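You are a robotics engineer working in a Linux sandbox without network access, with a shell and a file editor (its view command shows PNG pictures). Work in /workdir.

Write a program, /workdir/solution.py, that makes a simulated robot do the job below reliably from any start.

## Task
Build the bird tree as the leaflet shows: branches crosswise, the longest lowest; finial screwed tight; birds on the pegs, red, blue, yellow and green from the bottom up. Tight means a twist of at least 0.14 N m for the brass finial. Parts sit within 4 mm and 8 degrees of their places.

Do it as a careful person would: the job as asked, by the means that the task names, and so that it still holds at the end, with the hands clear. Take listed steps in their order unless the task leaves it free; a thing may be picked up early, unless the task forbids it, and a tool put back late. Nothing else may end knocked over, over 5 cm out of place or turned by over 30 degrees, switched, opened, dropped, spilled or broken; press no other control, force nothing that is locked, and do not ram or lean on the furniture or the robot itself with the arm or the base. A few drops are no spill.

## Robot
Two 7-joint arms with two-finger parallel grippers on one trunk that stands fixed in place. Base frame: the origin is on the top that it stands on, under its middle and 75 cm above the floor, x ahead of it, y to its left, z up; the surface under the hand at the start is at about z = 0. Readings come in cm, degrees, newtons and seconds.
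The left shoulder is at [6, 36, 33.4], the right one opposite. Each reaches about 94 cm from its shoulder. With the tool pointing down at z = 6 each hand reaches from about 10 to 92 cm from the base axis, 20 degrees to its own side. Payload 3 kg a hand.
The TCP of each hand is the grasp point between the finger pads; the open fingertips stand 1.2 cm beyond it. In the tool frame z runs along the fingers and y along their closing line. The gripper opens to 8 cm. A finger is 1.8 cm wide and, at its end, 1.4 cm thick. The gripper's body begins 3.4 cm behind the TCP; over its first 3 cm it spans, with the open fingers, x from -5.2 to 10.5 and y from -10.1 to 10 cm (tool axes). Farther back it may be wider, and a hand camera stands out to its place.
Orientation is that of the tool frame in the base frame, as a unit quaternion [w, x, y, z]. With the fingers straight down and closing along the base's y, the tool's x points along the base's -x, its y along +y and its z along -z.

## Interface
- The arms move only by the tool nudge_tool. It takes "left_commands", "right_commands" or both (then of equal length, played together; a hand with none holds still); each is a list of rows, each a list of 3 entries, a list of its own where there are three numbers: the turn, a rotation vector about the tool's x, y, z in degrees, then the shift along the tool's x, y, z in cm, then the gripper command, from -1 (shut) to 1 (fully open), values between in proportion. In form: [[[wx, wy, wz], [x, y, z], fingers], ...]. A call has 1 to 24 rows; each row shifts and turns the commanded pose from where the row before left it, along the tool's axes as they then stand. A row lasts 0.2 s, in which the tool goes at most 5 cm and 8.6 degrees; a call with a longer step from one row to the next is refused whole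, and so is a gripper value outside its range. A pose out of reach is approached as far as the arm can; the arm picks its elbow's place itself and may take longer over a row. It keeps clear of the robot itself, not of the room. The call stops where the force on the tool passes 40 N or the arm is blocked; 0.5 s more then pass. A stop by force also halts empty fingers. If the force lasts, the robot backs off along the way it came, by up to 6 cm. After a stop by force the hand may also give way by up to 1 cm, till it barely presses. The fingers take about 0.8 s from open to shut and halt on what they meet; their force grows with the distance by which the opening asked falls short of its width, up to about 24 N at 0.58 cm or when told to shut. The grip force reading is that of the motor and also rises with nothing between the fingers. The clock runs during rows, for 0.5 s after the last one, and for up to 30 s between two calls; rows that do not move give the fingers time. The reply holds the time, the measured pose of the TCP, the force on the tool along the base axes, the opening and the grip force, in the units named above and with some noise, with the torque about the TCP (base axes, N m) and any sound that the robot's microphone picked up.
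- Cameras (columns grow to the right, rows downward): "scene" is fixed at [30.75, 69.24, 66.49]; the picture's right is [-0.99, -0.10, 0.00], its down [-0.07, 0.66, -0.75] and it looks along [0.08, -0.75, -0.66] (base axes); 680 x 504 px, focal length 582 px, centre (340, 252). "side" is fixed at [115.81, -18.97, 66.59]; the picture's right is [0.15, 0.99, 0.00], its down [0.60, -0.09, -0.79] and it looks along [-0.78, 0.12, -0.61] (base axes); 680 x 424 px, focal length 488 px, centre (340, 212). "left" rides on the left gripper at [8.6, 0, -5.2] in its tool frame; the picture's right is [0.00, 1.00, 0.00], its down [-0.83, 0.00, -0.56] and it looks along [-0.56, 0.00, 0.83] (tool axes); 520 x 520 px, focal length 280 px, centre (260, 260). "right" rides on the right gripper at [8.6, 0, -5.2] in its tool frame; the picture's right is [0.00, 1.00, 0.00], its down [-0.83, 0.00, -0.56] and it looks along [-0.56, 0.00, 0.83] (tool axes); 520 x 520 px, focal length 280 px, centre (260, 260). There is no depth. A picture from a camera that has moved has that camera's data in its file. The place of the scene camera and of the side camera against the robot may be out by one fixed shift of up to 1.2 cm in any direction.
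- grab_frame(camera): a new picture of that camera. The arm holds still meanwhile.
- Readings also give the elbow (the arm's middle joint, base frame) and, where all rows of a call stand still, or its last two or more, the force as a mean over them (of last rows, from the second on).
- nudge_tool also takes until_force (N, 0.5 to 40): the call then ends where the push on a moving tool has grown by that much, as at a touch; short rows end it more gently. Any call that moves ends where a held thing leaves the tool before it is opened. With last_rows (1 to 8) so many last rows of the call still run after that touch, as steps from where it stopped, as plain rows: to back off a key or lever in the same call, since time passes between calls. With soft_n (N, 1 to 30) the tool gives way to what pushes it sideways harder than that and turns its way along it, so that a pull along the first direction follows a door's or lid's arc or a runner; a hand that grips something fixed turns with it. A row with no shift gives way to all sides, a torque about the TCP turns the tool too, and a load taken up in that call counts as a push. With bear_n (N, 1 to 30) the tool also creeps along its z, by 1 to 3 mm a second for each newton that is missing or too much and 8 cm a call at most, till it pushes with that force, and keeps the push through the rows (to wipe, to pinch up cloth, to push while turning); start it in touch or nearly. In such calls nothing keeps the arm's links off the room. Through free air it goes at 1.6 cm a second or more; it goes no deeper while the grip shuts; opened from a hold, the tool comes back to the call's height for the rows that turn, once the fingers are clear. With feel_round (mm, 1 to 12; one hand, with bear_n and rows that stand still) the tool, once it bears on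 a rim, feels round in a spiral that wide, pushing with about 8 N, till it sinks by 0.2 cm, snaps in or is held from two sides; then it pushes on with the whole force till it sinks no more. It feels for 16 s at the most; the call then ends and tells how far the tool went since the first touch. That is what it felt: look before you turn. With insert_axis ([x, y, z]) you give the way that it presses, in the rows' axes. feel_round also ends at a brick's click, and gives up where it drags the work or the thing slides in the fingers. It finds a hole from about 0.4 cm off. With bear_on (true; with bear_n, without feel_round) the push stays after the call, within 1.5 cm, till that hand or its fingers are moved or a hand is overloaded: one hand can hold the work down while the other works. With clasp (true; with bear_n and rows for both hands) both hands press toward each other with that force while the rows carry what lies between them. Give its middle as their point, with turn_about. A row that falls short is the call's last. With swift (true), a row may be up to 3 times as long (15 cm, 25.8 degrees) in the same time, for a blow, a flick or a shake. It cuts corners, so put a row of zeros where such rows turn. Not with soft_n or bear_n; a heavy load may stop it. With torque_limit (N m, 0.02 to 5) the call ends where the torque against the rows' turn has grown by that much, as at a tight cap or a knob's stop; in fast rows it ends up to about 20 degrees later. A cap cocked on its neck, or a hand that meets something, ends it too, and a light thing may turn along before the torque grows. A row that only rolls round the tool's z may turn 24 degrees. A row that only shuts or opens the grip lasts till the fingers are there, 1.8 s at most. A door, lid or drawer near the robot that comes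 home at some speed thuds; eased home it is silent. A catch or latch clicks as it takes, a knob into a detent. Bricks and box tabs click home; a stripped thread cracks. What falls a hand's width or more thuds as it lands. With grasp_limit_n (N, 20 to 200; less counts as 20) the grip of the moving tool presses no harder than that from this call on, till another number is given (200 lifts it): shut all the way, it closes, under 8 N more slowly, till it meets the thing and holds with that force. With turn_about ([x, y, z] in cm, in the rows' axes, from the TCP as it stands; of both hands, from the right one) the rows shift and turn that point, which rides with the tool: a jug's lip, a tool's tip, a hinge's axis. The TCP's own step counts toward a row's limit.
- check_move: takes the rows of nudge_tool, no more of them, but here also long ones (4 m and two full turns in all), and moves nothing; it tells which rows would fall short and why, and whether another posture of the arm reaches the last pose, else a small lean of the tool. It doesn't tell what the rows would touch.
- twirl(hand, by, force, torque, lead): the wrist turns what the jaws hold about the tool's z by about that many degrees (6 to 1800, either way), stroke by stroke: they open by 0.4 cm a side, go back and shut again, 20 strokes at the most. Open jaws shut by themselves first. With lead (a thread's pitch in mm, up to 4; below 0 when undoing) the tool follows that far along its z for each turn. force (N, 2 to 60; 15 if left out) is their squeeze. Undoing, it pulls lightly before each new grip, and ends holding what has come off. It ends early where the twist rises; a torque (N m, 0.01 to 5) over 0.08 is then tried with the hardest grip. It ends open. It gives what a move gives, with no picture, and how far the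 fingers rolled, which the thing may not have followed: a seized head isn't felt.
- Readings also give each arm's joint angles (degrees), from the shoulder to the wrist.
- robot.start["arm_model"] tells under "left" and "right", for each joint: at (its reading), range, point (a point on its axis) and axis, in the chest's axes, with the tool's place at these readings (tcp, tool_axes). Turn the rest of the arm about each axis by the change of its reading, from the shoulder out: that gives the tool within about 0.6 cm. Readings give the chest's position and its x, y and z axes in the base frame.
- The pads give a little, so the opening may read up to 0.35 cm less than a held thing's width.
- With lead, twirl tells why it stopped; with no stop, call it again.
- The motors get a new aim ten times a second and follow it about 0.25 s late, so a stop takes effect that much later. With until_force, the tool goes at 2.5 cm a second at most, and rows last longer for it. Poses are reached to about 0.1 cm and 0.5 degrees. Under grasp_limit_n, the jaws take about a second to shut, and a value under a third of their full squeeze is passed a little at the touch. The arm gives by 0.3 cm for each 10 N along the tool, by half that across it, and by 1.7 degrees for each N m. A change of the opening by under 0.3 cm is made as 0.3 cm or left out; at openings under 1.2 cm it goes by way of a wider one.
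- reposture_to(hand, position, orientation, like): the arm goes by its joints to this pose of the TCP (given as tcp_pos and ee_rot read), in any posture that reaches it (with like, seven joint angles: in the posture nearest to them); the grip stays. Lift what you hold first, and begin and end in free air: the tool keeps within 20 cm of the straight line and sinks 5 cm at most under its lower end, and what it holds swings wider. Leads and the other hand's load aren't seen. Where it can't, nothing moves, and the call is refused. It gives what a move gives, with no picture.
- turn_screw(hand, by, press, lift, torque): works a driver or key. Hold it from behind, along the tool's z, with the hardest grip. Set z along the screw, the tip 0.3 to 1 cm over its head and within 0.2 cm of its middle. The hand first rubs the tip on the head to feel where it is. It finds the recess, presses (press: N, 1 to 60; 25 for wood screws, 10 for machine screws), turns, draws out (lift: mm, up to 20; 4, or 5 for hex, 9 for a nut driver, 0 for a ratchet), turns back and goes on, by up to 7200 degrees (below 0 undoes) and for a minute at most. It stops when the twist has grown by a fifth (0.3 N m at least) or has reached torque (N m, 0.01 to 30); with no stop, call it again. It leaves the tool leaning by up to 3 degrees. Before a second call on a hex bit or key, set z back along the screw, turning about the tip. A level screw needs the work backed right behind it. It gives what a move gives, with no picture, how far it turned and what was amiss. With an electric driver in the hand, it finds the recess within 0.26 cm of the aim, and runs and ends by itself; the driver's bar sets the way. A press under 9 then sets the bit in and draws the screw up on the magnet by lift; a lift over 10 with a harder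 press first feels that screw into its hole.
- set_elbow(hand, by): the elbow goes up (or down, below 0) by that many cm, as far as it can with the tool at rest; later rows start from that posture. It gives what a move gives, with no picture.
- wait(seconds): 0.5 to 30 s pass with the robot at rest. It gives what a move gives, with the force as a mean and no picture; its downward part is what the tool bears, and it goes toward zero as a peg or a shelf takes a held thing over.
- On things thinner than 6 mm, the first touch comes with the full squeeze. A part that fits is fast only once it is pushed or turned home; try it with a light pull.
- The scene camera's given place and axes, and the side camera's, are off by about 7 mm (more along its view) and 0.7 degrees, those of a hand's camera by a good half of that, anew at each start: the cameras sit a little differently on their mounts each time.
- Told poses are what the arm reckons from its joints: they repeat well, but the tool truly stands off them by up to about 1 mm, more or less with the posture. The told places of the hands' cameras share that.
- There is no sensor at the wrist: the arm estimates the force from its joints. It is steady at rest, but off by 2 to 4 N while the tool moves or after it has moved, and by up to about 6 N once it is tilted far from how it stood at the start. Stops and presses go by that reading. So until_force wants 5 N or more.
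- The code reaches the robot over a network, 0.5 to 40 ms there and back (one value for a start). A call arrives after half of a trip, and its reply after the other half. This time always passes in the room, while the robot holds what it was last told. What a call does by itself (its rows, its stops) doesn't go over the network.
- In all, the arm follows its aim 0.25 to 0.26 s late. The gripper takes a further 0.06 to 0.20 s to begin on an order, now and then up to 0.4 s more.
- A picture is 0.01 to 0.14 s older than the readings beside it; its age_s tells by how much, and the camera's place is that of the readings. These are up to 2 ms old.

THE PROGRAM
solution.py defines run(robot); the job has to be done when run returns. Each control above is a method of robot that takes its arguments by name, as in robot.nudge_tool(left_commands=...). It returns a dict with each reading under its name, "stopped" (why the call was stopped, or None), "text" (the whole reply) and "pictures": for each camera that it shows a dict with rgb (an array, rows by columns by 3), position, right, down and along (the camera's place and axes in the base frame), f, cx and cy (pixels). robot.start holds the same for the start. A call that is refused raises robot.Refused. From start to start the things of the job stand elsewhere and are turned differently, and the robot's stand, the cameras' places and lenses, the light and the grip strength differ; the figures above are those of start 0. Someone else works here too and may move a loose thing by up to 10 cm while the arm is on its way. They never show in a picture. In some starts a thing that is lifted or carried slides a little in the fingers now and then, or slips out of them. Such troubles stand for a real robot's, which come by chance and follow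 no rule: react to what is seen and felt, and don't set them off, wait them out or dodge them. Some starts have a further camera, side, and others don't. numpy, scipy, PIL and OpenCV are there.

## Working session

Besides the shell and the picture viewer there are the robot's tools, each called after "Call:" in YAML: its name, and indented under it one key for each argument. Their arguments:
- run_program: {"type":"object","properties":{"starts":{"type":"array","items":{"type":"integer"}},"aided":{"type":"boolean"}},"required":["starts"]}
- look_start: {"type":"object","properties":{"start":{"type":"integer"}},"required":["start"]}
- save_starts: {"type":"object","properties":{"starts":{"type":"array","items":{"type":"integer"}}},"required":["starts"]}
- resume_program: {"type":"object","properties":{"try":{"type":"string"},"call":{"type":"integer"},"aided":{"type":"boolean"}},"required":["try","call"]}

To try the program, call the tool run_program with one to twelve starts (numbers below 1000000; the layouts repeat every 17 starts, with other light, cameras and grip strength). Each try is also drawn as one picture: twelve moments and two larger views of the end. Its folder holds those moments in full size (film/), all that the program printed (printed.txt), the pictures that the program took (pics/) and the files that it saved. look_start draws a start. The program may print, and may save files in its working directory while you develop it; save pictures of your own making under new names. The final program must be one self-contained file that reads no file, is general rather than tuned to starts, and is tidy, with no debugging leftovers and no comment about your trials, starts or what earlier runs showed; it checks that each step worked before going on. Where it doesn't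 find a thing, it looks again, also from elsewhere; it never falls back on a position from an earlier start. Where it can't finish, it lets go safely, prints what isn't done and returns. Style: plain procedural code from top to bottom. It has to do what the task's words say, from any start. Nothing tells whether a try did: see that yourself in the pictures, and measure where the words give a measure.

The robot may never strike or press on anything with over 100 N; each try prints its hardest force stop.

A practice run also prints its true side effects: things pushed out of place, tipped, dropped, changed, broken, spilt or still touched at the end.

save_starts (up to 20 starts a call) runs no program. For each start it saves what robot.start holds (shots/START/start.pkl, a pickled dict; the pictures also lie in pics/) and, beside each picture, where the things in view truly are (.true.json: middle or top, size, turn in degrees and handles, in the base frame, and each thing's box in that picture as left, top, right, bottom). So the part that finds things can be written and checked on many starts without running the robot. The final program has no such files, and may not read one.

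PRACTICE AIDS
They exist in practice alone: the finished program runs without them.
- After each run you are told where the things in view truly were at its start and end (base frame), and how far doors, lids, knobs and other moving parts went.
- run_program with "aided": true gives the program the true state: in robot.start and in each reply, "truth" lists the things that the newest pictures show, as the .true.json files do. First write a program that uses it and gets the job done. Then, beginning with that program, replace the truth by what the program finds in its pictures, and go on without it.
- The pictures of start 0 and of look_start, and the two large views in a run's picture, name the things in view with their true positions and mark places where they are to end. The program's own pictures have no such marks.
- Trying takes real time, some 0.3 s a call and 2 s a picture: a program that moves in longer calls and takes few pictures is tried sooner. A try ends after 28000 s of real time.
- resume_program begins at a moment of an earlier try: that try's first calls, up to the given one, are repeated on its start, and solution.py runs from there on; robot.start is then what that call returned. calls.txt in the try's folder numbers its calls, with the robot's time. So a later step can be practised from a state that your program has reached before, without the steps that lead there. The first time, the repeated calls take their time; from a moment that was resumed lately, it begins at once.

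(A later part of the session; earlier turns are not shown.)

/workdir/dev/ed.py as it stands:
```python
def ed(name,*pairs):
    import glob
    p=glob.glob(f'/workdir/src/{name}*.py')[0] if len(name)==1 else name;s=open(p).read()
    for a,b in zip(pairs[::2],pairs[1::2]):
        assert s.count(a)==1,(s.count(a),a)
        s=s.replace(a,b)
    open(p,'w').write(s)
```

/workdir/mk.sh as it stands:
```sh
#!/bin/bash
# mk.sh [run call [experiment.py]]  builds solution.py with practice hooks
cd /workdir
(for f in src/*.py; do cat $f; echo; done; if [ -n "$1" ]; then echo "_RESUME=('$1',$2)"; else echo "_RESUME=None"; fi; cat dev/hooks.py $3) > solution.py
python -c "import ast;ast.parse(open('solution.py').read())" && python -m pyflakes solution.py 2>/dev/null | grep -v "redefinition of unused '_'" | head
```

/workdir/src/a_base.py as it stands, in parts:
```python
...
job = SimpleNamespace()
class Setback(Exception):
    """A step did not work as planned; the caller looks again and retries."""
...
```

```bash
cd /workdir; awk '/=== finial/,/=== first red/' runs/040_start113/log.txt | cut -c1-190; echo; awk '/=== finial/,/=== first red/' runs/040_start112/log.txt | cut -c1-190
```

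```text
[316 528s] === finial [8.69 3.14 1.2 ] lean 0 real 1045
[316 528s]   grasp right w2.4 g0.4 (8.9 3.1 2.9 h180 t-38 r0) [2s]
[322 537s]   refit finial q0.67/0.67 moved [ 0.07 -0.08  0.  ] rot 0 
[322 537s]   grasp right w2.4 g0.4 (9.0 3.1 2.9 h180 t-38 r0) [3s]
[324 543s]   feel (9.0 3.1 2.9 h180 t-38 r0) short 0.00 off [-0.    0.03 -0.01] F [-0.4, -1.0, 2.2] w4.19
[327 546s]   in hand q0.57 w2.4 d[ 0.01 -0.08  0.01] r[0.05 0.23 0.08] 
[327 546s]   mount
[327 546s]   seat None
[327 546s]   put_down
[332 555s]   feel (3.7 38.1 2.9 h-30 t-37 r0) short 0.00 off [-0.01  0.06  0.01] F [0.6, -0.9, -2.0] w2.4
[334 558s]   put_down done None 
[334 558s]   grasp right w2.4 g0.3 (4.0 38.0 2.7 h-75 t0 r0) [4s]
[339 567s]   refit finial q0.89/0.89 moved [0.03 0.05 0.  ] rot 150 
[339 567s]   grasp right w2.4 g0.3 (4.0 38.0 2.7 h-90 t0 r0) [2s]
[341 573s]   feel (4.0 38.0 2.7 h-90 t0 r0) short 0.00 off [-0.02  0.   -0.01] F [1.7, -1.5, 0.9] w4.21
[344 576s]   in hand q0.90 w2.43 d[-0.03 -0.08 -0.07] r[-0.22  0.04 -0.1 ] 
[344 576s]   mount
[344 576s]   seat (0.0 -0.1 22.3 h-90 t0 r0) drop 0.5
[348 581s]   in hand q0.85 w2.43 d[ 0. -0.  0.] r[ 0.28 -0.16 -0.15] 
[348 581s]   mate q0.66 d[-0.03 -0.04  0.07] r[-0.04 -0.2  -0.24] 
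[348 581s]   seat (-0.0 -0.1 22.4 h-91 t-0 r0) drop 0.5
[352 585s]    ! nudge_tool stopped in row 5 (right hand): the force on the tool changed by as much as was asked; the commanded pose now l 
[352 587s]   feel (-0.0 -0.1 22.9 h-91 t-0 r0) short 0.22 off [-0.03 -0.04  0.21] F [0.3, -0.9, 0.6] w2.43
[353 587s]   in hand q0.79 w2.43 d[ 0.02  0.   -0.01] r[ 0.03  0.06 -0.09] 
[353 587s]   screw_tight
[354 587s]    twirl 720 the grip shut on nothing 23.12 [52.44, -17.18, 22.79] 0.43
[354 587s]    ! twirl the grip shut on nothing ['heard: thud, thud', 'fingers rolled: 160.0', 'stopped: the grip shut on nothing']
[356 613s]   feel (-0.1 -0.1 22.7 h-90 t0 r0) short 0.00 off [ 0.02  0.03 -0.03] F [1.9, -0.7, -0.2] w3.65
[357 613s]    twirl 720 None 22.69 [52.49, -17.12, 22.66] 1.11
[357 613s]    ! twirl  ['fingers rolled: 720.0']
[358 663s]   SETBACK finial: it slipped out of the fingers
[359 664s]   search
[370 676s]   find [('finial', '[-16.13   8.1    0.  ] ')] [0.85, 0.8, 0.0, 0.0] [1s]
[370 676s]   search done None 
[370 676s]   grasp right w2.4 g5.8 (-15.9 8.1 2.5 h-0 t15 r0) [0s]
[376 685s]   refit finial q0.91/0.91 moved [-0.11  0.02 -0.  ] rot 0 
[376 685s]   grasp right w2.4 g5.8 (-16.0 8.1 2.5 h-0 t15 r0) [1s]
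[378 690s]   feel (-16.0 8.1 2.5 h-0 t15 r0) short 0.00 off [-0.02  0.02 -0.  ] F [1.7, -0.5, 0.1] w4.21
[381 693s]   in hand q0.87 w2.27 d[-0.04 -0.08 -0.05] r[-0.23  0.06  0.2 ] 
[381 693s]   mount
[381 693s]   seat None
[381 693s]   put_down
[387 703s]   feel (4.1 37.7 3.7 h-60 t15 r-0) short 0.00 off [ 0.02 -0.    0.04] F [0.8, -2.0, -0.1] w2.27
[389 706s]   put_down done None 
[389 706s]   grasp right w2.4 g0.3 (4.0 38.0 2.7 h-60 t0 r0) [3s]
[394 714s]   refit finial q0.89/0.89 moved [ 0.03 -0.01  0.  ] rot 60 
[394 714s]   grasp right w2.4 g0.3 (4.0 38.0 2.7 h-75 t0 r0) [1s]
[396 720s]   feel (4.0 38.0 2.7 h-75 t0 r0) short 0.00 off [0.01 0.02 0.01] F [1.4, -0.7, 1.7] w4.19
[399 723s]   in hand q0.91 w2.4 d[-0.02 -0.09 -0.05] r[-0.06  0.58 -0.05] 
[399 723s]   mount
[399 723s]   seat (-0.0 -0.1 22.4 h-90 t1 r-0) drop 0.5
[403 728s]   in hand q0.88 w2.4 d[-0.   -0.    0.01] r[0.01 0.55 0.16] 
[403 728s]   mate q0.62 d[-0.01  0.01 -0.04] r[0.   0.05 0.23] 
[403 728s]   seat (-0.0 -0.1 22.4 h-90 t1 r0) drop 0.5
[407 734s]   feel (-0.0 -0.1 22.9 h-90 t1 r0) short 0.00 off [ 0.04 -0.    0.05] F [0.7, -0.5, 2.3] w2.4
[408 734s]   in hand q0.80 w2.4 d[-0. -0. -0.] r[-0.2   0.26 -0.01] 
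[408 734s]   screw_tight
[409 734s]    twirl 720 None 22.96 [52.44, -17.13, 22.81] 3.83
[409 734s]    ! twirl  ['fingers rolled: 720.0']
[410 786s]    twirl 720 None 22.81 [52.43, -17.16, 22.68] 3.81
[410 786s]    ! twirl  ['fingers rolled: 720.0']
[411 839s]    twirl 720 None 22.68 [52.44, -17.19, 22.47] 3.81
[411 839s]    ! twirl  ['fingers rolled: 720.0']
[412 901s]    twirl 720 the twist at the wrist rose to the torque asked for 22.47 [52.44, -17.18, 22.44] 3.81
[412 901s]    ! twirl the twist at the wrist rose to the torque asked for ['fingers rolled: 9.0', 'stopped: the twist at the wrist rose to the torque asked for']
[412 914s]   screw_tight done None [ 52.44 -17.18  22.44]
[419 922s]   mate q0.00 d[0. 0. 0.] r[0. 0. 0.] 
[419 922s]   seated True q0.52 d[ 0.04 -0.   -0.11] r[ 0.96  0.78 -0.  ] 
[419 922s] === first red bird [-8.5  13.59  1.2 ] lean 0 real 2368

[333 542s] === finial [ 3.68 19.02  1.2 ] lean 0 real 1073
[333 542s]   grasp right w2.4 g0.3 (3.7 19.0 2.7 h-60 t0 r0) [7s]
[338 550s]   refit finial q0.87/0.87 moved [-0.04  0.01  0.  ] rot 0 
[338 550s]   grasp right w2.4 g0.3 (3.6 19.0 2.7 h-60 t0 r0) [2s]
[340 556s]   feel (3.6 19.0 2.7 h-60 t0 r0) short 0.00 off [-0.01 -0.04  0.03] F [-0.6, -0.2, 1.2] w4.2
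[343 558s]   in hand q0.93 w2.34 d[ 0.    0.01 -0.02] r[0.18 0.29 0.07] 
[343 558s]   mount
[343 558s]   seat (-0.0 -0.0 22.4 h-89 t0 r-0) drop 0.5
[348 564s]   in hand q0.89 w2.34 d[-0.01 -0.    0.02] r[-0.08  0.17  0.01] 
[348 564s]   mate q0.64 d[-0.02 -0.19  0.06] r[ 0.54 -0.23 -0.71] 
[348 564s]   seat (-0.1 -0.3 22.5 h-90 t1 r-0) drop 0.5
[352 570s]   feel (-0.1 -0.3 23.0 h-90 t1 r-0) short 0.00 off [0.05 0.03 0.06] F [0.6, -1.1, 1.8] w2.34
[353 570s]   in hand q0.77 w2.34 d[ 0.02  0.   -0.01] r[-0.24  0.07  0.11] 
[353 570s]   screw_tight
[354 570s]    twirl 720 None 23.07 [52.39, -17.25, 22.91] 3.78
[354 570s]    ! twirl  ['fingers rolled: 720.0']
[355 622s]    twirl 720 None 22.91 [52.29, -17.23, 22.63] 3.78
[355 622s]    ! twirl  ['fingers rolled: 720.0']
[356 675s]    twirl 720 None 22.63 [52.1, -17.33, 22.42] 3.78
[356 675s]    ! twirl  ['fingers rolled: 720.0']
[357 728s]    twirl 720 the twist at the wrist rose to the torque asked for 22.42 [52.06, -17.32, 22.4] 3.81
[357 728s]    ! twirl the twist at the wrist rose to the torque asked for ['fingers rolled: 51.0', 'stopped: the twist at the wrist rose to the torque asked for']
[357 744s]   screw_tight done None [ 52.06 -17.32  22.4 ]
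[364 753s]   mate q0.00 d[0. 0. 0.] r[0. 0. 0.] 
[364 753s]   seated True q0.72 d[-0.15  0.07 -0.1 ] r[-0.83 -0.19 -0.  ] 
[364 753s] === first red bird [ 9.32 15.68  1.2 ] lean 0 real 1950
```

```bash
cd /workdir/dev; cp -r ../src src_bak7; cat > /tmp/e1.py <<'EOF'
from ed import ed
ed('c', '''    reply = getattr(job.robot, control)(**arguments)
    job.now''', '''    try:
        reply = getattr(job.robot, control)(**arguments)
    except job.robot.Refused as refusal:
        raise Setback("the robot refused: %s" % refusal) from refusal
    job.now''',
'''    except job.robot.Refused:
        return False''', '''    except Setback:
        return False''')
EOF
PYTHONPATH=. python /tmp/e1.py; cd ..; ./mk.sh; grep -n "Refused" src/*.py; tail -n 3 dev/tpA.txt; tail -n 3 dev/tpB.txt
```

```text
src/c_arm.py:197:    except job.robot.Refused as refusal:
0 12 cm branch l1 [16. -7.] | l c1.3 w0.4 g5.0 (h-7 t1 r-0 z2.6) -> (h91 t0 r0 z22.4) drop 0.0 mc1.3 [3s]
0 set-downs 2 time 73
9 first green  l92 [-17.  27.] | r cinf w3.5 g3.0 (h178 t-28 r-2 z1.8) -> DOWN (h-122 t-28 r-2 z3.6) lean92 | r c1.9 w3.5 g1.8 (h-122 t0 r-17 z3.5) -> (h90 t-90 r7 z22.7) drop 0.0 mc2.1 [14s]
9 set-downs 3 time 87
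```

Call:
run_program:
  starts: [122,123,124,125,126,127,128,129,130,131,132,133]

```text
start 122: the program ran to its end; ended at 1172 s after 651 calls; force stops 0; side effects: none; picture: runs/044_start122/film.png
truly, at the start (base frame, cm): square tree stem middle [41.7, -44.0, 2.5], turned -102.0 degrees; wooden spacer middle [58.6, -2.9, 2.8], turned -91.0 degrees; perching bird middle [70.0, 4.1, 1.9], turned -9.0 degrees; perching bird middle [51.6, 9.3, 3.1], turned 115.0 degrees; perching bird middle [43.9, 24.7, 3.1], turned -55.0 degrees; wooden spacer middle [65.5, -13.0, 2.8], turned -151.0 degrees; long branch middle [52.3, -41.5, 2.2], turned 90.0 degrees; perching bird middle [69.2, -5.6, 1.9], turned -74.0 degrees; longest branch middle [47.0, -47.0, 2.2], turned 90.0 degrees; wooden spacer middle [55.2, 23.7, 2.8], turned -8.0 degrees; perching bird middle [59.3, 4.9, 3.1], turned -147.0 degrees; perching bird middle [57.3, 17.3, 3.1], turned 31.0 degrees; perching bird middle [35.0, 6.0, 1.1], turned 126.0 degrees; wooden spacer middle [37.1, 18.2, 2.1], turned -146.0 degrees; shortest branch middle [65.6, -20.2, 2.2], turned -25.0 degrees; perching bird middle [68.7, 9.2, 1.9], turned 101.0 degrees
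truly, at the end (base frame, cm): square tree stem middle [52.5, -17.0, 11.8], turned -91.0 degrees; wooden spacer middle [52.5, -17.0, 18.1], turned -90.0 degrees; perching bird middle [52.0, -27.3, 10.0], turned 90.0 degrees; perching bird middle [52.3, -6.7, 10.0], turned 89.0 degrees; perching bird middle [60.9, -17.3, 14.2], turned 90.0 degrees; wooden spacer middle [52.6, -17.0, 14.0], turned -123.0 degrees; long branch middle [52.5, -17.0, 12.3], turned -2.0 degrees; perching bird middle [43.3, -16.8, 14.2], turned 90.0 degrees; longest branch middle [52.5, -17.0, 8.1], turned -91.0 degrees; wooden spacer middle [52.5, -17.0, 9.8], turned 24.0 degrees; perching bird middle [51.9, -23.4, 18.4], turned 90.0 degrees; perching bird middle [52.2, -10.7, 18.4], turned 88.0 degrees; perching bird middle [47.2, -16.9, 22.6], turned 90.0 degrees; wooden spacer middle [52.6, -16.9, 5.6], turned -42.0 degrees; shortest branch middle [52.5, -17.0, 20.7], turned -1.0 degrees; perching bird middle [56.8, -17.1, 22.6], turned 90.0 degrees
second red bird: it cannot go on as it is held
The bird tree is built.

start 123: the program ran to its end; ended at 699 s after 484 calls; force stops 0; side effects: tree finial on the floor; picture: runs/044_start123/film.png
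truly, at the start (base frame, cm): square tree stem middle [41.7, -44.0, 2.5], turned -83.0 degrees; wooden spacer middle [69.2, -9.5, 1.6], turned -99.0 degrees; perching bird middle [50.2, -1.1, 3.1], turned 39.0 degrees; perching bird middle [51.6, 9.3, 3.1], turned 115.0 degrees; perching bird middle [39.8, 15.0, 3.1], turned 39.0 degrees; wooden spacer middle [64.4, 5.1, 2.8], turned 4.0 degrees; long branch middle [52.3, -41.5, 2.2], turned 90.0 degrees; perching bird middle [55.9, 3.4, 3.1], turned 133.0 degrees; longest branch middle [47.0, -47.0, 2.2], turned 90.0 degrees; wooden spacer middle [68.1, 11.3, 1.6], turned 130.0 degrees; perching bird middle [41.9, 0.6, 3.1], turned 133.0 degrees; perching bird middle [57.9, 21.1, 3.1], turned 81.0 degrees; perching bird middle [34.2, 10.9, 1.9], turned -139.0 degrees; wooden spacer middle [49.1, 22.6, 2.8], turned 157.0 degrees; shortest branch middle [68.7, -23.0, 1.0], turned -100.0 degrees; perching bird middle [60.7, -2.6, 3.1], turned -31.0 degrees
truly, at the end (base frame, cm): square tree stem middle [52.5, -17.0, 11.8], turned -89.0 degrees; wooden spacer middle [52.6, -17.0, 14.0], turned -38.0 degrees; perching bird middle [50.2, -1.1, 3.1], turned 39.0 degrees; perching bird middle [51.6, 9.3, 3.1], turned 115.0 degrees; perching bird middle [39.8, 15.0, 3.1], turned 39.0 degrees; wooden spacer middle [52.6, -17.0, 9.8], turned -54.0 degrees; long branch middle [52.6, -17.0, 12.3], turned 1.0 degrees; perching bird middle [55.9, 3.4, 3.1], turned 133.0 degrees; longest branch middle [52.5, -17.0, 8.1], turned -90.0 degrees; wooden spacer middle [52.5, -17.0, 18.1], turned -169.0 degrees; perching bird middle [41.9, 0.6, 3.1], turned 133.0 degrees; perching bird middle [57.9, 21.1, 3.1], turned 81.0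 degrees; perching bird middle [34.2, 10.9, 1.9], turned -139.0 degrees; wooden spacer middle [52.5, -17.0, 5.6], turned 66.0 degrees; shortest branch middle [52.6, -16.9, 20.7], turned 1.0 degrees; perching bird middle [60.7, -2.6, 3.1], turned -31.0 degrees
stem: stopped (right hand): the held thing left the tool; the commanded pose is now the measured one
finial: stopped (right hand): the held thing left the tool; the commanded pose is now the measured one
Giving up: the finial was not found.
Not done: finial, first red bird, second red bird, first blue bird, second blue bird, first yellow bird, second yellow bird, first green bird, second green bird.

start 124: the program ran to its end; ended at 515 s after 329 calls; force stops 0; side effects: none; picture: runs/044_start124/film.png
truly, at the start (base frame, cm): square tree stem middle [41.7, -44.0, 2.5], turned -85.0 degrees; wooden spacer middle [67.5, -10.3, 1.6], turned 63.0 degrees; perching bird middle [43.0, 0.0, 3.1], turned -120.0 degrees; perching bird middle [37.1, 9.3, 1.9], turned -167.0 degrees; perching bird middle [49.1, 15.2, 3.1], turned -79.0 degrees; wooden spacer middle [65.2, 5.4, 2.8], turned 87.0 degrees; long branch middle [52.3, -41.5, 2.2], turned 90.0 degrees; perching bird middle [69.4, -0.7, 1.9], turned 116.0 degrees; longest branch middle [47.0, -47.0, 2.2], turned 90.0 degrees; wooden spacer middle [37.6, 18.1, 1.6], turned 111.0 degrees; perching bird middle [63.1, -1.9, 3.1], turned 158.0 degrees; perching bird middle [48.6, 25.9, 3.1], turned -47.0 degrees; perching bird middle [51.0, 9.8, 3.1], turned -84.0 degrees; wooden spacer middle [68.9, 12.4, 1.4], turned 94.0 degrees; shortest branch middle [69.0, -43.0, 1.0], turned 75.0 degrees; perching bird middle [57.2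, 2.7, 3.1], turned 73.0 degrees
truly, at the end (base frame, cm): square tree stem middle [52.6, -17.0, 11.8], turned -89.0 degrees; wooden spacer middle [52.6, -17.1, 14.0], turned 125.0 degrees; perching bird middle [43.0, 0.0, 3.1], turned -120.0 degrees; perching bird middle [37.1, 9.3, 1.9], turned -167.0 degrees; perching bird middle [49.1, 15.2, 3.1], turned -79.0 degrees; wooden spacer middle [52.6, -17.0, 9.8], turned 58.0 degrees; long branch middle [52.6, -17.0, 12.3], turned 1.0 degrees; perching bird middle [69.4, -0.7, 1.9], turned 116.0 degrees; longest branch middle [52.5, -17.0, 8.1], turned -90.0 degrees; wooden spacer middle [37.6, 18.1, 1.6], turned 111.0 degrees; perching bird middle [63.1, -1.9, 3.1], turned 158.0 degrees; perching bird middle [48.6, 25.9, 3.1], turned -47.0 degrees; perching bird middle [52.0, 1.3, 3.1], turned -83.0 degrees; wooden spacer middle [52.5, -17.0, 5.6], turned 160.0 degrees; shortest branch middle [69.0, -43.0, 1.0], turned 75.0 degrees; perching bird middle [57.2, 2.7, 3.1], turned 73.0 degrees
spacer 4: it is not where it was
Giving up: the spacer 4 was not found.
Not done: spacer 4, 12 cm branch, finial, first red bird, second red bird, first blue bird, second blue bird, first yellow bird, second yellow bird, first green bird, second green bird.

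start 125: the program ran to its end; ended at 1166 s after 655 calls; force stops 0; side effects: none; picture: runs/044_start125/film.png
truly, at the start (base frame, cm): square tree stem middle [41.7, -44.0, 2.5], turned -79.0 degrees; wooden spacer middle [68.5, -0.6, 1.6], turned 52.0 degrees; perching bird middle [61.3, -3.9, 3.1], turned 3.0 degrees; perching bird middle [51.6, 9.3, 3.1], turned 115.0 degrees; perching bird middle [40.5, 24.7, 3.1], turned -91.0 degrees; wooden spacer middle [58.4, 6.8, 2.8], turned -101.0 degrees; long branch middle [52.3, -41.5, 2.2], turned 90.0 degrees; perching bird middle [51.6, 2.9, 3.1], turned 103.0 degrees; longest branch middle [47.0, -47.0, 2.2], turned 90.0 degrees; wooden spacer middle [44.9, 19.1, 2.8], turned -84.0 degrees; perching bird middle [42.3, 4.7, 3.1], turned 69.0 degrees; perching bird middle [46.1, 12.5, 3.1], turned -161.0 degrees; perching bird middle [36.1, 10.3, 1.9], turned -178.0 degrees; wooden spacer middle [51.1, 22.0, 2.8], turned -3.0 degrees; shortest branch middle [65.2, -40.7, 2.2], turned -80.0 degrees; perching bird middle [69.7, -10.6, 1.6], turned 111.0 degrees
truly, at the end (base frame, cm): square tree stem middle [52.5, -17.0, 11.8], turned 90.0 degrees; wooden spacer middle [52.5, -17.0, 18.1], turned 126.0 degrees; perching bird middle [52.0, -6.7, 10.0], turned 91.0 degrees; perching bird middle [52.1, -27.4, 10.0], turned 91.0 degrees; perching bird middle [43.3, -17.1, 14.2], turned 91.0 degrees; wooden spacer middle [52.5, -16.9, 9.8], turned -92.0 degrees; long branch middle [52.5, -17.0, 12.3], turned 0.0 degrees; perching bird middle [60.9, -17.0, 14.2], turned 90.0 degrees; longest branch middle [52.5, -17.0, 8.1], turned -90.0 degrees; wooden spacer middle [52.5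, -17.0, 14.0], turned -101.0 degrees; perching bird middle [52.0, -10.7, 18.4], turned 90.0 degrees; perching bird middle [52.0, -23.3, 18.4], turned 90.0 degrees; perching bird middle [56.8, -17.0, 22.6], turned 90.0 degrees; wooden spacer middle [52.5, -17.0, 5.6], turned 53.0 degrees; shortest branch middle [52.5, -17.0, 20.7], turned 0.0 degrees; perching bird middle [47.3, -17.0, 22.6], turned 89.0 degrees
first green bird: it lies otherwise than it did
The bird tree is built.

start 126: the program ran to its end; ended at 1224 s after 691 calls; force stops 0; side effects: none; picture: runs/044_start126/film.png
truly, at the start (base frame, cm): square tree stem middle [41.7, -44.0, 2.5], turned -95.0 degrees; wooden spacer middle [60.4, 4.8, 2.8], turned 113.0 degrees; perching bird middle [69.4, 7.0, 1.9], turned -51.0 degrees; perching bird middle [49.6, 9.0, 3.1], turned -99.0 degrees; perching bird middle [64.3, 23.3, 3.1], turned 165.0 degrees; wooden spacer middle [69.3, -10.0, 1.6], turned 86.0 degrees; long branch middle [52.3, -41.5, 2.2], turned 90.0 degrees; perching bird middle [60.6, -0.6, 3.1], turned -130.0 degrees; longest branch middle [47.0, -47.0, 2.2], turned 90.0 degrees; wooden spacer middle [55.1, 21.9, 2.8], turned -160.0 degrees; perching bird middle [36.7, 4.5, 1.9], turned 168.0 degrees; perching bird middle [57.4, 11.6, 3.1], turned 61.0 degrees; perching bird middle [34.0, 8.1, 1.7], turned -64.0 degrees; wooden spacer middle [44.3, 23.1, 2.8], turned 105.0 degrees; shortest branch middle [68.5, -37.9, 1.6], turned -64.0 degrees; perching bird middle [51.8, -3.1, 3.1], turned 29.0 degrees
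truly, at the end (base frame, cm): square tree stem middle [52.5, -17.0, 11.8], turned -91.0 degrees; wooden spacer middle [52.5, -17.0, 14.0], turned 114.0 degrees; perching bird middle [52.2, -6.6, 10.0], turned 91.0 degrees; perching bird middle [51.9, -27.3, 10.0], turned 92.0 degrees; perching bird middle [43.2, -16.9, 14.2], turned 91.0 degrees; wooden spacer middle [52.5, -17.0, 18.1], turned 135.0 degrees; long branch middle [52.5, -17.0, 12.3], turned 179.0 degrees; perching bird middle [60.8, -17.2, 14.2], turned 89.0 degrees; longest branch middle [52.5, -17.0, 8.1], turned -91.0 degrees; wooden spacer middle [52.5, -17.1, 5.6], turned 46.0 degrees; perching bird middle [51.8, -23.3, 18.4], turned 89.0 degrees; perching bird middle [52.3, -10.6, 18.4], turned 90.0 degrees; perching bird middle [57.0, -17.1, 22.6], turned 89.0 degrees; wooden spacer middle [52.4, -17.0, 9.8], turned 141.0 degrees; shortest branch middle [52.5, -17.0, 20.7], turned -1.0 degrees; perching bird middle [47.3, -16.9, 22.6], turned 90.0 degrees
first yellow bird: it would not go on
The bird tree is built.

start 127: the program ran to its end; ended at 1149 s after 664 calls; force stops 0; side effects: none; picture: runs/044_start127/film.png
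truly, at the start (base frame, cm): square tree stem middle [41.7, -44.0, 2.5], turned -102.0 degrees; wooden spacer middle [65.2, -5.1, 2.8], turned -163.0 degrees; perching bird middle [67.4, -11.1, 1.9], turned 37.0 degrees; perching bird middle [36.5, 9.1, 1.9], turned 129.0 degrees; perching bird middle [52.3, 24.7, 3.1], turned -172.0 degrees; wooden spacer middle [65.8, 0.8, 2.8], turned -80.0 degrees; long branch middle [52.3, -41.5, 2.2], turned 90.0 degrees; perching bird middle [59.7, -1.7, 3.1], turned -102.0 degrees; longest branch middle [47.0, -47.0, 2.2], turned 90.0 degrees; wooden spacer middle [61.9, 15.0, 2.8], turned -156.0 degrees; perching bird middle [43.7, 3.3, 3.1], turned 41.0 degrees; perching bird middle [63.0, 22.2, 3.1], turned 112.0 degrees; perching bird middle [43.6, 9.6, 3.1], turned 79.0 degrees; wooden spacer middle [56.4, 18.7, 2.8], turned 86.0 degrees; shortest branch middle [65.8, -28.1, 2.2], turned 145.0 degrees; perching bird middle [57.1, 9.5, 3.1], turned -69.0 degrees
truly, at the end (base frame, cm): square tree stem middle [52.5, -17.0, 11.8], turned -90.0 degrees; wooden spacer middle [52.5, -16.9, 14.0], turned -175.0 degrees; perching bird middle [51.9, -27.3, 10.0], turned 90.0 degrees; perching bird middle [52.4, -6.7, 10.0], turned 90.0 degrees; perching bird middle [43.3, -17.0, 14.2], turned 90.0 degrees; wooden spacer middle [52.6, -16.9, 18.1], turned -97.0 degrees; long branch middle [52.5, -17.0, 12.3], turned 180.0 degrees; perching bird middle [60.9, -17.0, 14.2], turned 90.0 degrees; longest branch middle [52.5, -17.0, 8.1], turned -92.0 degrees; wooden spacer middle [52.6, -17.0, 9.8], turned -87.0 degrees; perching bird middle [52.1, -10.4, 18.4], turned 90.0 degrees; perching bird middle [52.2, -23.3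, 18.4], turned 90.0 degrees; perching bird middle [56.9, -16.9, 22.6], turned 92.0 degrees; wooden spacer middle [52.5, -17.0, 5.6], turned 17.0 degrees; shortest branch middle [52.5, -16.9, 20.7], turned -180.0 degrees; perching bird middle [47.4, -16.9, 22.6], turned 90.0 degrees
The bird tree is built.

start 128: the program ran to its end; ended at 1221 s after 673 calls; force stops 0; side effects: none; picture: runs/044_start128/film.png
truly, at the start (base frame, cm): square tree stem middle [41.7, -44.0, 2.5], turned -79.0 degrees; wooden spacer middle [69.6, -6.7, 1.4], turned -107.0 degrees; perching bird middle [43.6, -3.3, 3.1], turned 65.0 degrees; perching bird middle [50.2, 25.8, 3.1], turned -173.0 degrees; perching bird middle [42.7, 17.8, 3.1], turned -165.0 degrees; wooden spacer middle [68.4, 8.0, 1.4], turned -88.0 degrees; long branch middle [52.3, -41.5, 2.2], turned 90.0 degrees; perching bird middle [58.5, -0.9, 3.1], turned -171.0 degrees; longest branch middle [47.0, -47.0, 2.2], turned 90.0 degrees; wooden spacer middle [45.3, 25.0, 2.8], turned -21.0 degrees; perching bird middle [43.7, 3.3, 3.1], turned 41.0 degrees; perching bird middle [69.6, 22.3, 1.9], turned -170.0 degrees; perching bird middle [33.8, 9.7, 1.4], turned -86.0 degrees; wooden spacer middle [56.5, 17.0, 2.8], turned -168.0 degrees; shortest branch middle [62.0, -29.5, 2.2], turned -13.0 degrees; perching bird middle [67.8, -14.6, 1.9], turned 169.0 degrees
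truly, at the end (base frame, cm): square tree stem middle [52.5, -17.0, 11.8], turned -90.0 degrees; wooden spacer middle [52.5, -17.0, 5.6], turned 20.0 degrees; perching bird middle [52.2, -6.7, 10.0], turned 90.0 degrees; perching bird middle [51.9, -27.2, 10.0], turned 90.0 degrees; perching bird middle [43.3, -16.8, 14.2], turned 91.0 degrees; wooden spacer middle [52.4, -17.0, 9.8], turned -25.0 degrees; long branch middle [52.4, -17.0, 12.3], turned 179.0 degrees; perching bird middle [60.9, -17.2, 14.2], turned 89.0 degrees; longest branch middle [52.5, -17.0, 8.1], turned -91.0 degrees; wooden spacer middle [52.4, -17.0, 18.1], turned -107.0 degrees; perching bird middle [52.1, -10.7, 18.4], turned 91.0 degrees; perching bird middle [52.0, -23.4, 18.4], turned 91.0 degrees; perching bird middle [47.3, -17.0, 22.6], turned 89.0 degrees; wooden spacer middle [52.4, -17.0, 14.0], turned 131.0 degrees; shortest branch middle [52.5, -17.0, 20.7], turned 0.0 degrees; perching bird middle [56.8, -17.1, 22.6], turned 90.0 degrees
15 cm branch: the jaws closed to 0.1 cm instead of 2.8 cm
15 cm branch: it lies otherwise than it did
second red bird: it cannot go on as it is held
The bird tree is built.

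start 129: the program ran to its end; ended at 1173 s after 675 calls; force stops 0; side effects: none; picture: runs/044_start129/film.png
truly, at the start (base frame, cm): square tree stem middle [41.7, -44.0, 2.5], turned -93.0 degrees; wooden spacer middle [69.8, 5.1, 1.4], turned -79.0 degrees; perching bird middle [62.0, -1.0, 3.1], turned -25.0 degrees; perching bird middle [35.3, 17.8, 1.9], turned -65.0 degrees; perching bird middle [60.8, 12.2, 3.1], turned -146.0 degrees; wooden spacer middle [62.9, -12.5, 2.8], turned 11.0 degrees; long branch middle [52.3, -41.5, 2.2], turned 90.0 degrees; perching bird middle [47.1, 3.6, 3.1], turned 90.0 degrees; longest branch middle [47.0, -47.0, 2.2], turned 90.0 degrees; wooden spacer middle [67.5, 17.3, 1.6], turned -94.0 degrees; perching bird middle [70.2, 10.0, 1.1], turned -132.0 degrees; perching bird middle [54.3, 19.3, 3.1], turned -148.0 degrees; perching bird middle [49.9, 10.7, 3.1], turned 2.0 degrees; wooden spacer middle [46.9, 24.8, 2.8], turned 108.0 degrees; shortest branch middle [67.7, -45.1, 1.4], turned -91.0 degrees; perching bird middle [69.5, -4.8, 1.9], turned 65.0 degrees
truly, at the end (base frame, cm): square tree stem middle [52.5, -17.0, 11.8], turned -91.0 degrees; wooden spacer middle [52.5, -17.0, 5.6], turned -60.0 degrees; perching bird middle [52.1, -6.6, 10.0], turned 91.0 degrees; perching bird middle [52.0, -27.3, 10.0], turned 89.0 degrees; perching bird middle [60.9, -17.3, 14.2], turned 91.0 degrees; wooden spacer middle [52.5, -17.1, 14.0], turned 41.0 degrees; long branch middle [52.5, -17.0, 12.3], turned -2.0 degrees; perching bird middle [43.3, -16.7, 14.2], turned 90.0 degrees; longest branch middle [52.5, -17.0, 8.1], turned -90.0 degrees; wooden spacer middle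 [52.4, -17.0, 9.8], turned -91.0 degrees; perching bird middle [51.9, -23.5, 18.4], turned 88.0 degrees; perching bird middle [52.4, -10.7, 18.4], turned 89.0 degrees; perching bird middle [56.9, -17.2, 22.6], turned 91.0 degrees; wooden spacer middle [52.6, -17.0, 18.1], turned 44.0 degrees; shortest branch middle [52.5, -17.1, 20.7], turned -1.0 degrees; perching bird middle [47.3, -17.0, 22.6], turned 92.0 degrees
The bird tree is built.

start 130: the program ran to its end; ended at 1121 s after 629 calls; force stops 0; side effects: none; picture: runs/044_start130/film.png
truly, at the start (base frame, cm): square tree stem middle [41.7, -44.0, 2.5], turned -99.0 degrees; wooden spacer middle [67.7, 8.9, 1.4], turned -86.0 degrees; perching bird middle [43.6, -3.3, 3.1], turned 65.0 degrees; perching bird middle [51.6, 9.3, 3.1], turned 115.0 degrees; perching bird middle [65.8, 14.5, 3.1], turned -34.0 degrees; wooden spacer middle [36.2, 3.4, 2.0], turned 85.0 degrees; long branch middle [52.3, -41.5, 2.2], turned 90.0 degrees; perching bird middle [61.8, -6.7, 3.1], turned -5.0 degrees; longest branch middle [47.0, -47.0, 2.2], turned 90.0 degrees; wooden spacer middle [64.0, 23.3, 2.8], turned 151.0 degrees; perching bird middle [62.9, 1.4, 3.1], turned 24.0 degrees; perching bird middle [42.9, 25.6, 3.1], turned -69.0 degrees; perching bird middle [35.6, 12.4, 1.9], turned -84.0 degrees; wooden spacer middle [45.7, 19.2, 2.8], turned -6.0 degrees; shortest branch middle [33.9, -50.0, 1.0], turned 127.0 degrees; perching bird middle [52.0, 2.0, 3.1], turned 102.0 degrees
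truly, at the end (base frame, cm): square tree stem middle [52.5, -17.0, 11.8], turned 89.0 degrees; wooden spacer middle [52.4, -17.0, 5.6], turned 92.0 degrees; perching bird middle [52.4, -6.7, 10.0], turned 90.0 degrees; perching bird middle [51.9, -27.4, 10.0], turned 90.0 degrees; perching bird middle [60.9, -17.3, 14.2], turned 91.0 degrees; wooden spacer middle [52.5, -17.0, 9.8], turned 33.0 degrees; long branch middle [52.5, -17.0, 12.3], turned 178.0 degrees; perching bird middle [43.3, -16.7, 14.2], turned 91.0 degrees; longest branch middle [52.5, -17.0, 8.1], turned -91.0 degrees; wooden spacer middle [52.5, -17.1, 14.0], turned 90.0 degrees; perching bird middle [52.2, -10.5, 18.4], turned 90.0 degrees; perching bird middle [52.0, -23.3, 18.4], turned 90.0 degrees; perching bird middle [47.3, -16.9, 22.6], turned 90.0 degrees; wooden spacer middle [52.6, -17.0, 18.1], turned -41.0 degrees; shortest branch middle [52.6, -17.0, 20.7], turned 179.0 degrees; perching bird middle [56.9, -17.1, 22.6], turned 89.0 degrees
The bird tree is built.

start 131: the program ran to its end; ended at 1070 s after 611 calls; force stops 0; side effects: none; picture: runs/044_start131/film.png
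truly, at the start (base frame, cm): square tree stem middle [41.7, -44.0, 2.5], turned -66.0 degrees; wooden spacer middle [63.3, -12.4, 2.8], turned -69.0 degrees; perching bird middle [49.4, 5.5, 3.1], turned -24.0 degrees; perching bird middle [48.3, 26.5, 3.1], turned -54.0 degrees; perching bird middle [40.9, 23.3, 3.1], turned 91.0 degrees; wooden spacer middle [70.1, -10.0, 1.6], turned 131.0 degrees; long branch middle [52.3, -41.5, 2.2], turned 90.0 degrees; perching bird middle [67.7, 3.8, 1.9], turned -16.0 degrees; longest branch middle [47.0, -47.0, 2.2], turned 90.0 degrees; wooden spacer middle [57.4, 22.5, 2.8], turned -102.0 degrees; perching bird middle [70.3, -1.1, 1.1], turned -134.0 degrees; perching bird middle [40.9, 17.2, 3.1], turned -169.0 degrees; perching bird middle [39.4, 10.6, 3.1], turned -29.0 degrees; wooden spacer middle [68.3, 20.2, 1.6], turned -84.0 degrees; shortest branch middle [64.8, -44.4, 2.2], turned -109.0 degrees; perching bird middle [51.8, -3.1, 3.1], turned 29.0 degrees
truly, at the end (base frame, cm): square tree stem middle [52.5, -17.0, 11.8], turned -90.0 degrees; wooden spacer middle [52.4, -17.0, 18.1], turned -42.0 degrees; perching bird middle [52.0, -27.3, 10.0], turned 90.0 degrees; perching bird middle [52.1, -6.8, 10.0], turned 90.0 degrees; perching bird middle [43.3, -16.8, 14.2], turned 90.0 degrees; wooden spacer middle [52.5, -17.0, 9.8], turned -176.0 degrees; long branch middle [52.5, -17.0, 12.3], turned -2.0 degrees; perching bird middle [60.8, -17.3, 14.2], turned 91.0 degrees; longest branch middle [52.5, -17.0, 8.1], turned -90.0 degrees; wooden spacer middle [52.5, -17.0, 5.6], turned -74.0 degrees; perching bird middle [52.0, -23.5, 18.4], turned 88.0 degrees; perching bird middle [52.1, -10.7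, 18.4], turned 89.0 degrees; perching bird middle [56.7, -17.1, 22.6], turned 90.0 degrees; wooden spacer middle [52.4, -17.1, 14.0], turned -176.0 degrees; shortest branch middle [52.4, -17.1, 20.7], turned -180.0 degrees; perching bird middle [47.2, -17.1, 22.6], turned 89.0 degrees
first yellow bird: the jaws closed to 2.7 cm instead of 3.5 cm
The bird tree is built.

start 132: the program ran to its end; ended at 1198 s after 713 calls; force stops 0; side effects: none; picture: runs/044_start132/film.png
truly, at the start (base frame, cm): square tree stem middle [53.5, -29.9, 2.5], turned -48.0 degrees; wooden spacer middle [36.8, 26.0, 1.6], turned -114.0 degrees; perching bird middle [34.0, 11.2, 3.1], turned -126.0 degrees; perching bird middle [24.0, 14.1, 3.1], turned 35.0 degrees; perching bird middle [12.3, 22.5, 3.1], turned -37.0 degrees; wooden spacer middle [47.0, 15.3, 1.4], turned 133.0 degrees; long branch middle [47.7, -15.6, 2.2], turned -133.0 degrees; perching bird middle [28.9, 7.6, 3.1], turned 146.0 degrees; longest branch middle [59.4, -28.3, 2.2], turned 135.0 degrees; wooden spacer middle [25.0, 20.1, 2.8], turned 29.0 degrees; perching bird middle [40.7, 20.0, 1.9], turned 18.0 degrees; perching bird middle [16.6, 17.4, 3.1], turned -155.0 degrees; perching bird middle [17.0, 9.3, 3.1], turned 124.0 degrees; wooden spacer middle [26.0, 36.3, 1.6], turned -34.0 degrees; shortest branch middle [66.4, -5.2, 1.8], turned 83.0 degrees; perching bird middle [19.3, -4.4, 1.4], turned -43.0 degrees
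truly, at the end (base frame, cm): square tree stem middle [42.0, -3.2, 11.8], turned 134.0 degrees; wooden spacer middle [42.1, -3.2, 9.8], turned -135.0 degrees; perching bird middle [48.9, -10.8, 10.0], turned 135.0 degrees; perching bird middle [34.6, 3.9, 10.0], turned 134.0 degrees; perching bird middle [35.3, -9.5, 14.2], turned 135.0 degrees; wooden spacer middle [42.1, -3.2, 5.6], turned 113.0 degrees; long branch middle [42.0, -3.2, 12.3], turned -137.0 degrees; perching bird middle [48.1, 2.5, 14.2], turned 135.0 degrees; longest branch middle [42.1, -3.2, 8.1], turned 134.0 degrees; wooden spacer middle [42.0, -3.3, 18.1], turned -19.0 degrees; perching bird middle [37.3, 0.9, 18.4], turned 133.0 degrees; perching bird middle [46.1, -8.2, 18.4], turned 135.0 degrees; perching bird middle [45.1, -0.2, 22.6], turned 135.0 degrees; wooden spacer middle [42.0, -3.3, 14.0], turned -21.0 degrees; shortest branch middle [42.0, -3.3, 20.7], turned 44.0 degrees; perching bird middle [38.2, -6.9, 22.6], turned 132.0 degrees
The bird tree is built.

start 133: the program ran to its end; ended at 1189 s after 653 calls; force stops 0; side effects: none; picture: runs/044_start133/film.png
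truly, at the start (base frame, cm): square tree stem middle [41.7, -44.0, 2.5], turned -102.0 degrees; wooden spacer middle [59.4, -3.7, 2.8], turned -9.0 degrees; perching bird middle [45.8, -0.9, 3.1], turned 85.0 degrees; perching bird middle [52.1, 7.3, 3.1], turned -45.0 degrees; perching bird middle [49.5, 21.6, 3.1], turned 121.0 degrees; wooden spacer middle [63.8, 7.3, 2.8], turned 98.0 degrees; long branch middle [52.3, -41.5, 2.2], turned 90.0 degrees; perching bird middle [70.2, -3.2, 1.9], turned -140.0 degrees; longest branch middle [47.0, -47.0, 2.2], turned 90.0 degrees; wooden spacer middle [63.4, 17.5, 2.8], turned -11.0 degrees; perching bird middle [70.8, 2.5, 1.9], turned -75.0 degrees; perching bird middle [56.4, 19.7, 3.1], turned -127.0 degrees; perching bird middle [33.0, 7.0, 1.6], turned -83.0 degrees; wooden spacer middle [62.8, 24.6, 2.8], turned 155.0 degrees; shortest branch middle [65.3, -30.7, 2.2], turned -59.0 degrees; perching bird middle [71.1, -13.7, 1.6], turned 97.0 degrees
truly, at the end (base frame, cm): square tree stem middle [52.5, -17.0, 11.8], turned 89.0 degrees; wooden spacer middle [52.5, -17.0, 5.6], turned -39.0 degrees; perching bird middle [52.4, -6.7, 10.0], turned 90.0 degrees; perching bird middle [51.9, -27.3, 10.0], turned 91.0 degrees; perching bird middle [43.3, -16.6, 14.2], turned 90.0 degrees; wooden spacer middle [52.5, -17.0, 18.1], turned 66.0 degrees; long branch middle [52.5, -17.0, 12.3], turned -3.0 degrees; perching bird middle [60.9, -17.4, 14.2], turned 89.0 degrees; longest branch middle [52.5, -17.0, 8.1], turned -91.0 degrees; wooden spacer middle [52.5, -17.0, 9.8], turned 44.0 degrees; perching bird middle [51.9, -23.3, 18.4], turned 90.0 degrees; perching bird middle [52.3, -10.7, 18.4],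 turned 99.0 degrees; perching bird middle [47.3, -17.0, 22.6], turned 91.0 degrees; wooden spacer middle [52.6, -17.0, 14.0], turned 99.0 degrees; shortest branch middle [52.5, -17.0, 20.7], turned 0.0 degrees; perching bird middle [56.8, -17.1, 22.6], turned 91.0 degrees
The bird tree is built.
```

```bash
cd /workdir; awk '/=== finial/,0' runs/044_start123/log.txt | cut -c1-200; echo; awk '/=== spacer 4/,0' runs/044_start124/log.txt | cut -c1-200; echo; awk '/=== first yellow/,/=== first green/' runs/044_start133/log.txt | cut -c1-200; awk '/=== look over/,0' runs/044_start133/log.txt | cut -c1-200
```

```text
[395 582s] === finial [13.81 15.57  1.33] lean 95 real 1269
[395 582s]   grasp right w2.4 g5.5 (15.0 15.5 2.2 h-1 t20 r0) [3s]
[400 591s]   refit finial q0.82/0.82 moved [-0.06  0.02 -0.  ] rot 1 
[400 591s]   grasp right w2.4 g5.5 (14.9 15.6 2.2 h-1 t20 r0) [1s]
[402 596s]   feel (14.9 15.6 2.2 h-1 t20 r0) short 0.00 off [-0.02 -0.03 -0.03] F [-0.3, 0.2, -0.1] w4.21
[405 598s]   in hand q0.56 w2.37 d[ 0.04 -0.01  0.02] r[ 0.01 -0.29  0.47] 
[405 598s]   mount
[405 598s]   seat None
[405 598s]   put_down
[407 602s]    ! reposture_to stopped (right hand): the held thing left the tool; the commanded pose is now the measured one 
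[407 605s]   SETBACK finial: stopped (right hand): the held thing left the tool; the commanded pose is now the measured one
[408 605s]    ! nudge_tool  ['heard: thud, thud, thud, thud']
[408 606s]   search
[416 612s]   find [('finial', 'no')] [0.0] [0s]
[441 644s]   find [('finial', 'no')] [0.0, 0.0, 0.0, 0.0] [0s]
[483 695s]   find [('finial', 'no')] [0.0, 0.0, 0.0, 0.0] [1s]
[483 695s]   SETBACK Giving up: the finial was not found.
[484 698s]   SETBACK Not done: finial, first red bird, second red bird, first blue bird, second blue bird, first yellow bird, second yellow bird, first green bird, second green bird.
[484 698s] END real 1407 cpu 131 MB 420 ['finial', 'first red bird', 'second red bird', 'first blue bird', 'second blue bird', 'first yellow bird', 'second yellow bird', 'first green bird', 'second gr

[248 382s] === spacer 4 [-14.58  35.18   1.2 ] lean 0 real 910
[248 382s]   grasp right w3.0 g0.1 (-14.6 35.2 2.9 h-90 t-22 r0) [6s]
[253 392s]   refit spacer 4 q0.48/0.48 LOST 
[253 392s]   find [('spacer 4', 'no')] [0.48, 0.27, 0.24, 0.22] [7s]
[253 392s]   SETBACK spacer 4: it is not where it was
[253 392s]   search
[264 413s]   refit first green bird q0.00/0.00 LOST 
[264 413s]   find [('spacer 4', 'no'), ('first green bird', '[-0.78 18.17  1.2 ] ')] [0.77, 0.77, 0.52, 0.52] [29s]
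[288 456s]   find [('spacer 4', 'no')] [0.51, 0.51, 0.28, 0.28] [14s]
[328 507s]   find [('spacer 4', 'no')] [0.51, 0.51, 0.26, 0.23] [8s]
[328 507s]   SETBACK Giving up: the spacer 4 was not found.
[329 515s]   SETBACK Not done: spacer 4, 12 cm branch, finial, first red bird, second red bird, first blue bird, second blue bird, first yellow bird, second yellow bird, first green bird, second green
[329 515s] END real 1145 cpu 135 MB 420 ['spacer 4', '12 cm branch', 'finial', 'first red bird', 'second red bird', 'first blue bird', 'second blue bird', 'first yellow bird', 'second yellow bird', 'f

[446 833s] === first yellow bird [ 3.58 36.99  1.2 ] lean 0 real 2105
[446 833s]   grasp right w2.8 g0.3 (3.2 37.0 2.9 h1 t-38 r0) [4s]
[451 843s]   refit first yellow bird q0.78/0.78 moved [0.02 0.05 0.  ] rot 1 
[451 843s]   grasp right w2.8 g0.3 (3.2 37.0 2.9 h-0 t-38 r0) [1s]
[453 848s]   feel (3.2 37.0 2.9 h-0 t-38 r0) short 0.00 off [ 0.   -0.03 -0.05] F [-0.1, -0.6, 3.4] w4.56
[456 850s]   in hand q0.70 w2.56 d[-0.01  0.01 -0.03] r[-0.36  0.61 -0.42] 
[456 850s]   mount
[456 850s]   seat (0.3 6.6 18.2 h-143 t-37 r-1) drop 0.0
[460 855s]   in hand q0.66 w2.56 d[ 0. -0. -0.] r[-0.06 -0.05 -0.17] 
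[460 855s]   mate q0.71 d[-0.01 -0.01 -0.07] r[-0.21  0.29 -2.35] 
[460 855s]   seat (0.5 6.6 18.1 h-143 t-37 r-1) drop 0.0
[464 862s]   feel (0.5 6.6 18.1 h-143 t-37 r-1) short 0.00 off [-0.02  0.02  0.04] F [-0.6, 2.8, 1.2] w2.56
[465 862s]   in hand q0.68 w2.56 d[ 0. -0. -0.] r[-0.07  0.05  0.08] 
[465 862s]   sag 0.03
[471 869s]   mate q0.64 d[ 0.01 -0.    0.12] r[0.11 4.32 0.97] 
[471 869s]   seated True q0.72 d[ 0.07 -0.06  0.13] r[ 0.69 -0.04 -0.17] 
[471 869s] === second yellow bird [17.91 19.41  0.  ] lean 0 real 2176
[471 869s]   grasp left w3.5 g2.0 (18.3 19.6 2.2 h-82 t-7 r7) [3s]
[477 883s]   refit second yellow bird q0.76/0.76 moved [-0.05  0.01  0.  ] rot 0 
[477 883s]   grasp left w3.5 g2.0 (18.3 19.6 2.2 h-83 t-7 r7) [1s]
[479 888s]   feel (18.3 19.6 2.2 h-83 t-7 r7) short 0.00 off [0.04 0.03 0.07] F [0.8, 0.7, 1.9] w5.28
[482 890s]   in hand q0.68 w3.34 d[-0.04  0.06 -0.04] r[0.73 0.52 1.48] 
[482 890s]   mount
[482 890s]   seat (-0.7 -6.2 19.4 h85 t-2 r8) drop 0.0
[487 897s]   in hand q0.66 w3.34 d[ 0.02 -0.   -0.02] r[ 0.1   0.67 -0.09] 
[487 897s]   mate q0.58 d[-0.01  0.02 -0.04] r[-0.04 -0.11 -0.23] 
[487 897s]   seat (-0.7 -6.1 19.3 h84 t-2 r8) drop 0.0
[491 904s]   feel (-0.7 -6.1 19.4 h84 t-2 r8) short 0.00 off [-0.01  0.    0.07] F [-0.2, 0.9, 1.2] w3.34
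[492 904s]   in hand q0.53 w3.34 d[ 0.   -0.02 -0.01] r[-0.13  0.04 -0.03] 
[492 904s]   sag -0.10
[501 916s]   mate q0.55 d[ 0.01  0.01 -0.09] r[ 0.34 -4.51  0.15] 
[501 916s]   seated True q0.69 d[-0.04  0.06  0.11] r[ 0.24 -0.23  0.3 ] 
[501 916s] === first green bird [16.84  2.95  1.46] lean 93 real 2243
[610 1126s] === look over
[614 1131s]   mate q0.57 d[-0.05 -0.08  0.02] r[ 0.47  0.11 -0.12] 
[614 1131s]   seated True q0.61 d[ 0.04 -0.04  0.1 ] r[ 0.41 -0.68  1.03] 
[620 1141s]   mate q0.69 d[ 0.04  0.03 -0.  ] r[-0.06  0.04  0.29] 
[620 1141s]   seated True q0.58 d[-0.    0.14  0.12] r[-0.05 -0.22 -0.11] 
[625 1148s]   mate q0.56 d[0.06 0.01 0.06] r[-0.    0.51 -0.11] 
[625 1148s]   seated True q0.63 d[ 0.09 -0.06 -0.01] r[ 1.13 -0.04  0.99] 
[630 1156s]   mate q0.58 d[-0.11 -0.03 -0.06] r[-0.19 -0.69  0.23] 
[630 1156s]   seated True q0.65 d[ 0.02 -0.    0.08] r[ 0.89 -0.41 -0.72] 
[636 1164s]   mate q0.54 d[-0.    0.04 -0.01] r[ 0.07  0.06 -0.07] 
[636 1164s]   seated True q0.64 d[-0.02 -0.09  0.12] r[ 0.77 -0.14  8.27] 
[642 1172s]   mate q0.54 d[ 0.01 -0.03  0.  ] r[-0.24 -0.01  0.1 ] 
[642 1172s]   seated True q0.68 d[-0.03  0.06  0.09] r[ 0.12 -0.08  0.28] 
[647 1180s]   mate q0.50 d[-0.01 -0.02  0.04] r[ 0.05  0.02 -0.37] 
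[647 1180s]   seated True q0.63 d[-0.19 -0.    0.  ] r[ 0.6  -1.13  0.51] 
[652 1186s]   mate q0.56 d[-0.03  0.01  0.05] r[-0.09  0.05  0.15] 
[652 1186s]   seated True q0.61 d[ 0.09 -0.    0.05] r[ 0.28 -0.93  0.45] 
[653 1189s]   SETBACK The bird tree is built.
[653 1189s] END real 2705 cpu 255 MB 421 []
```

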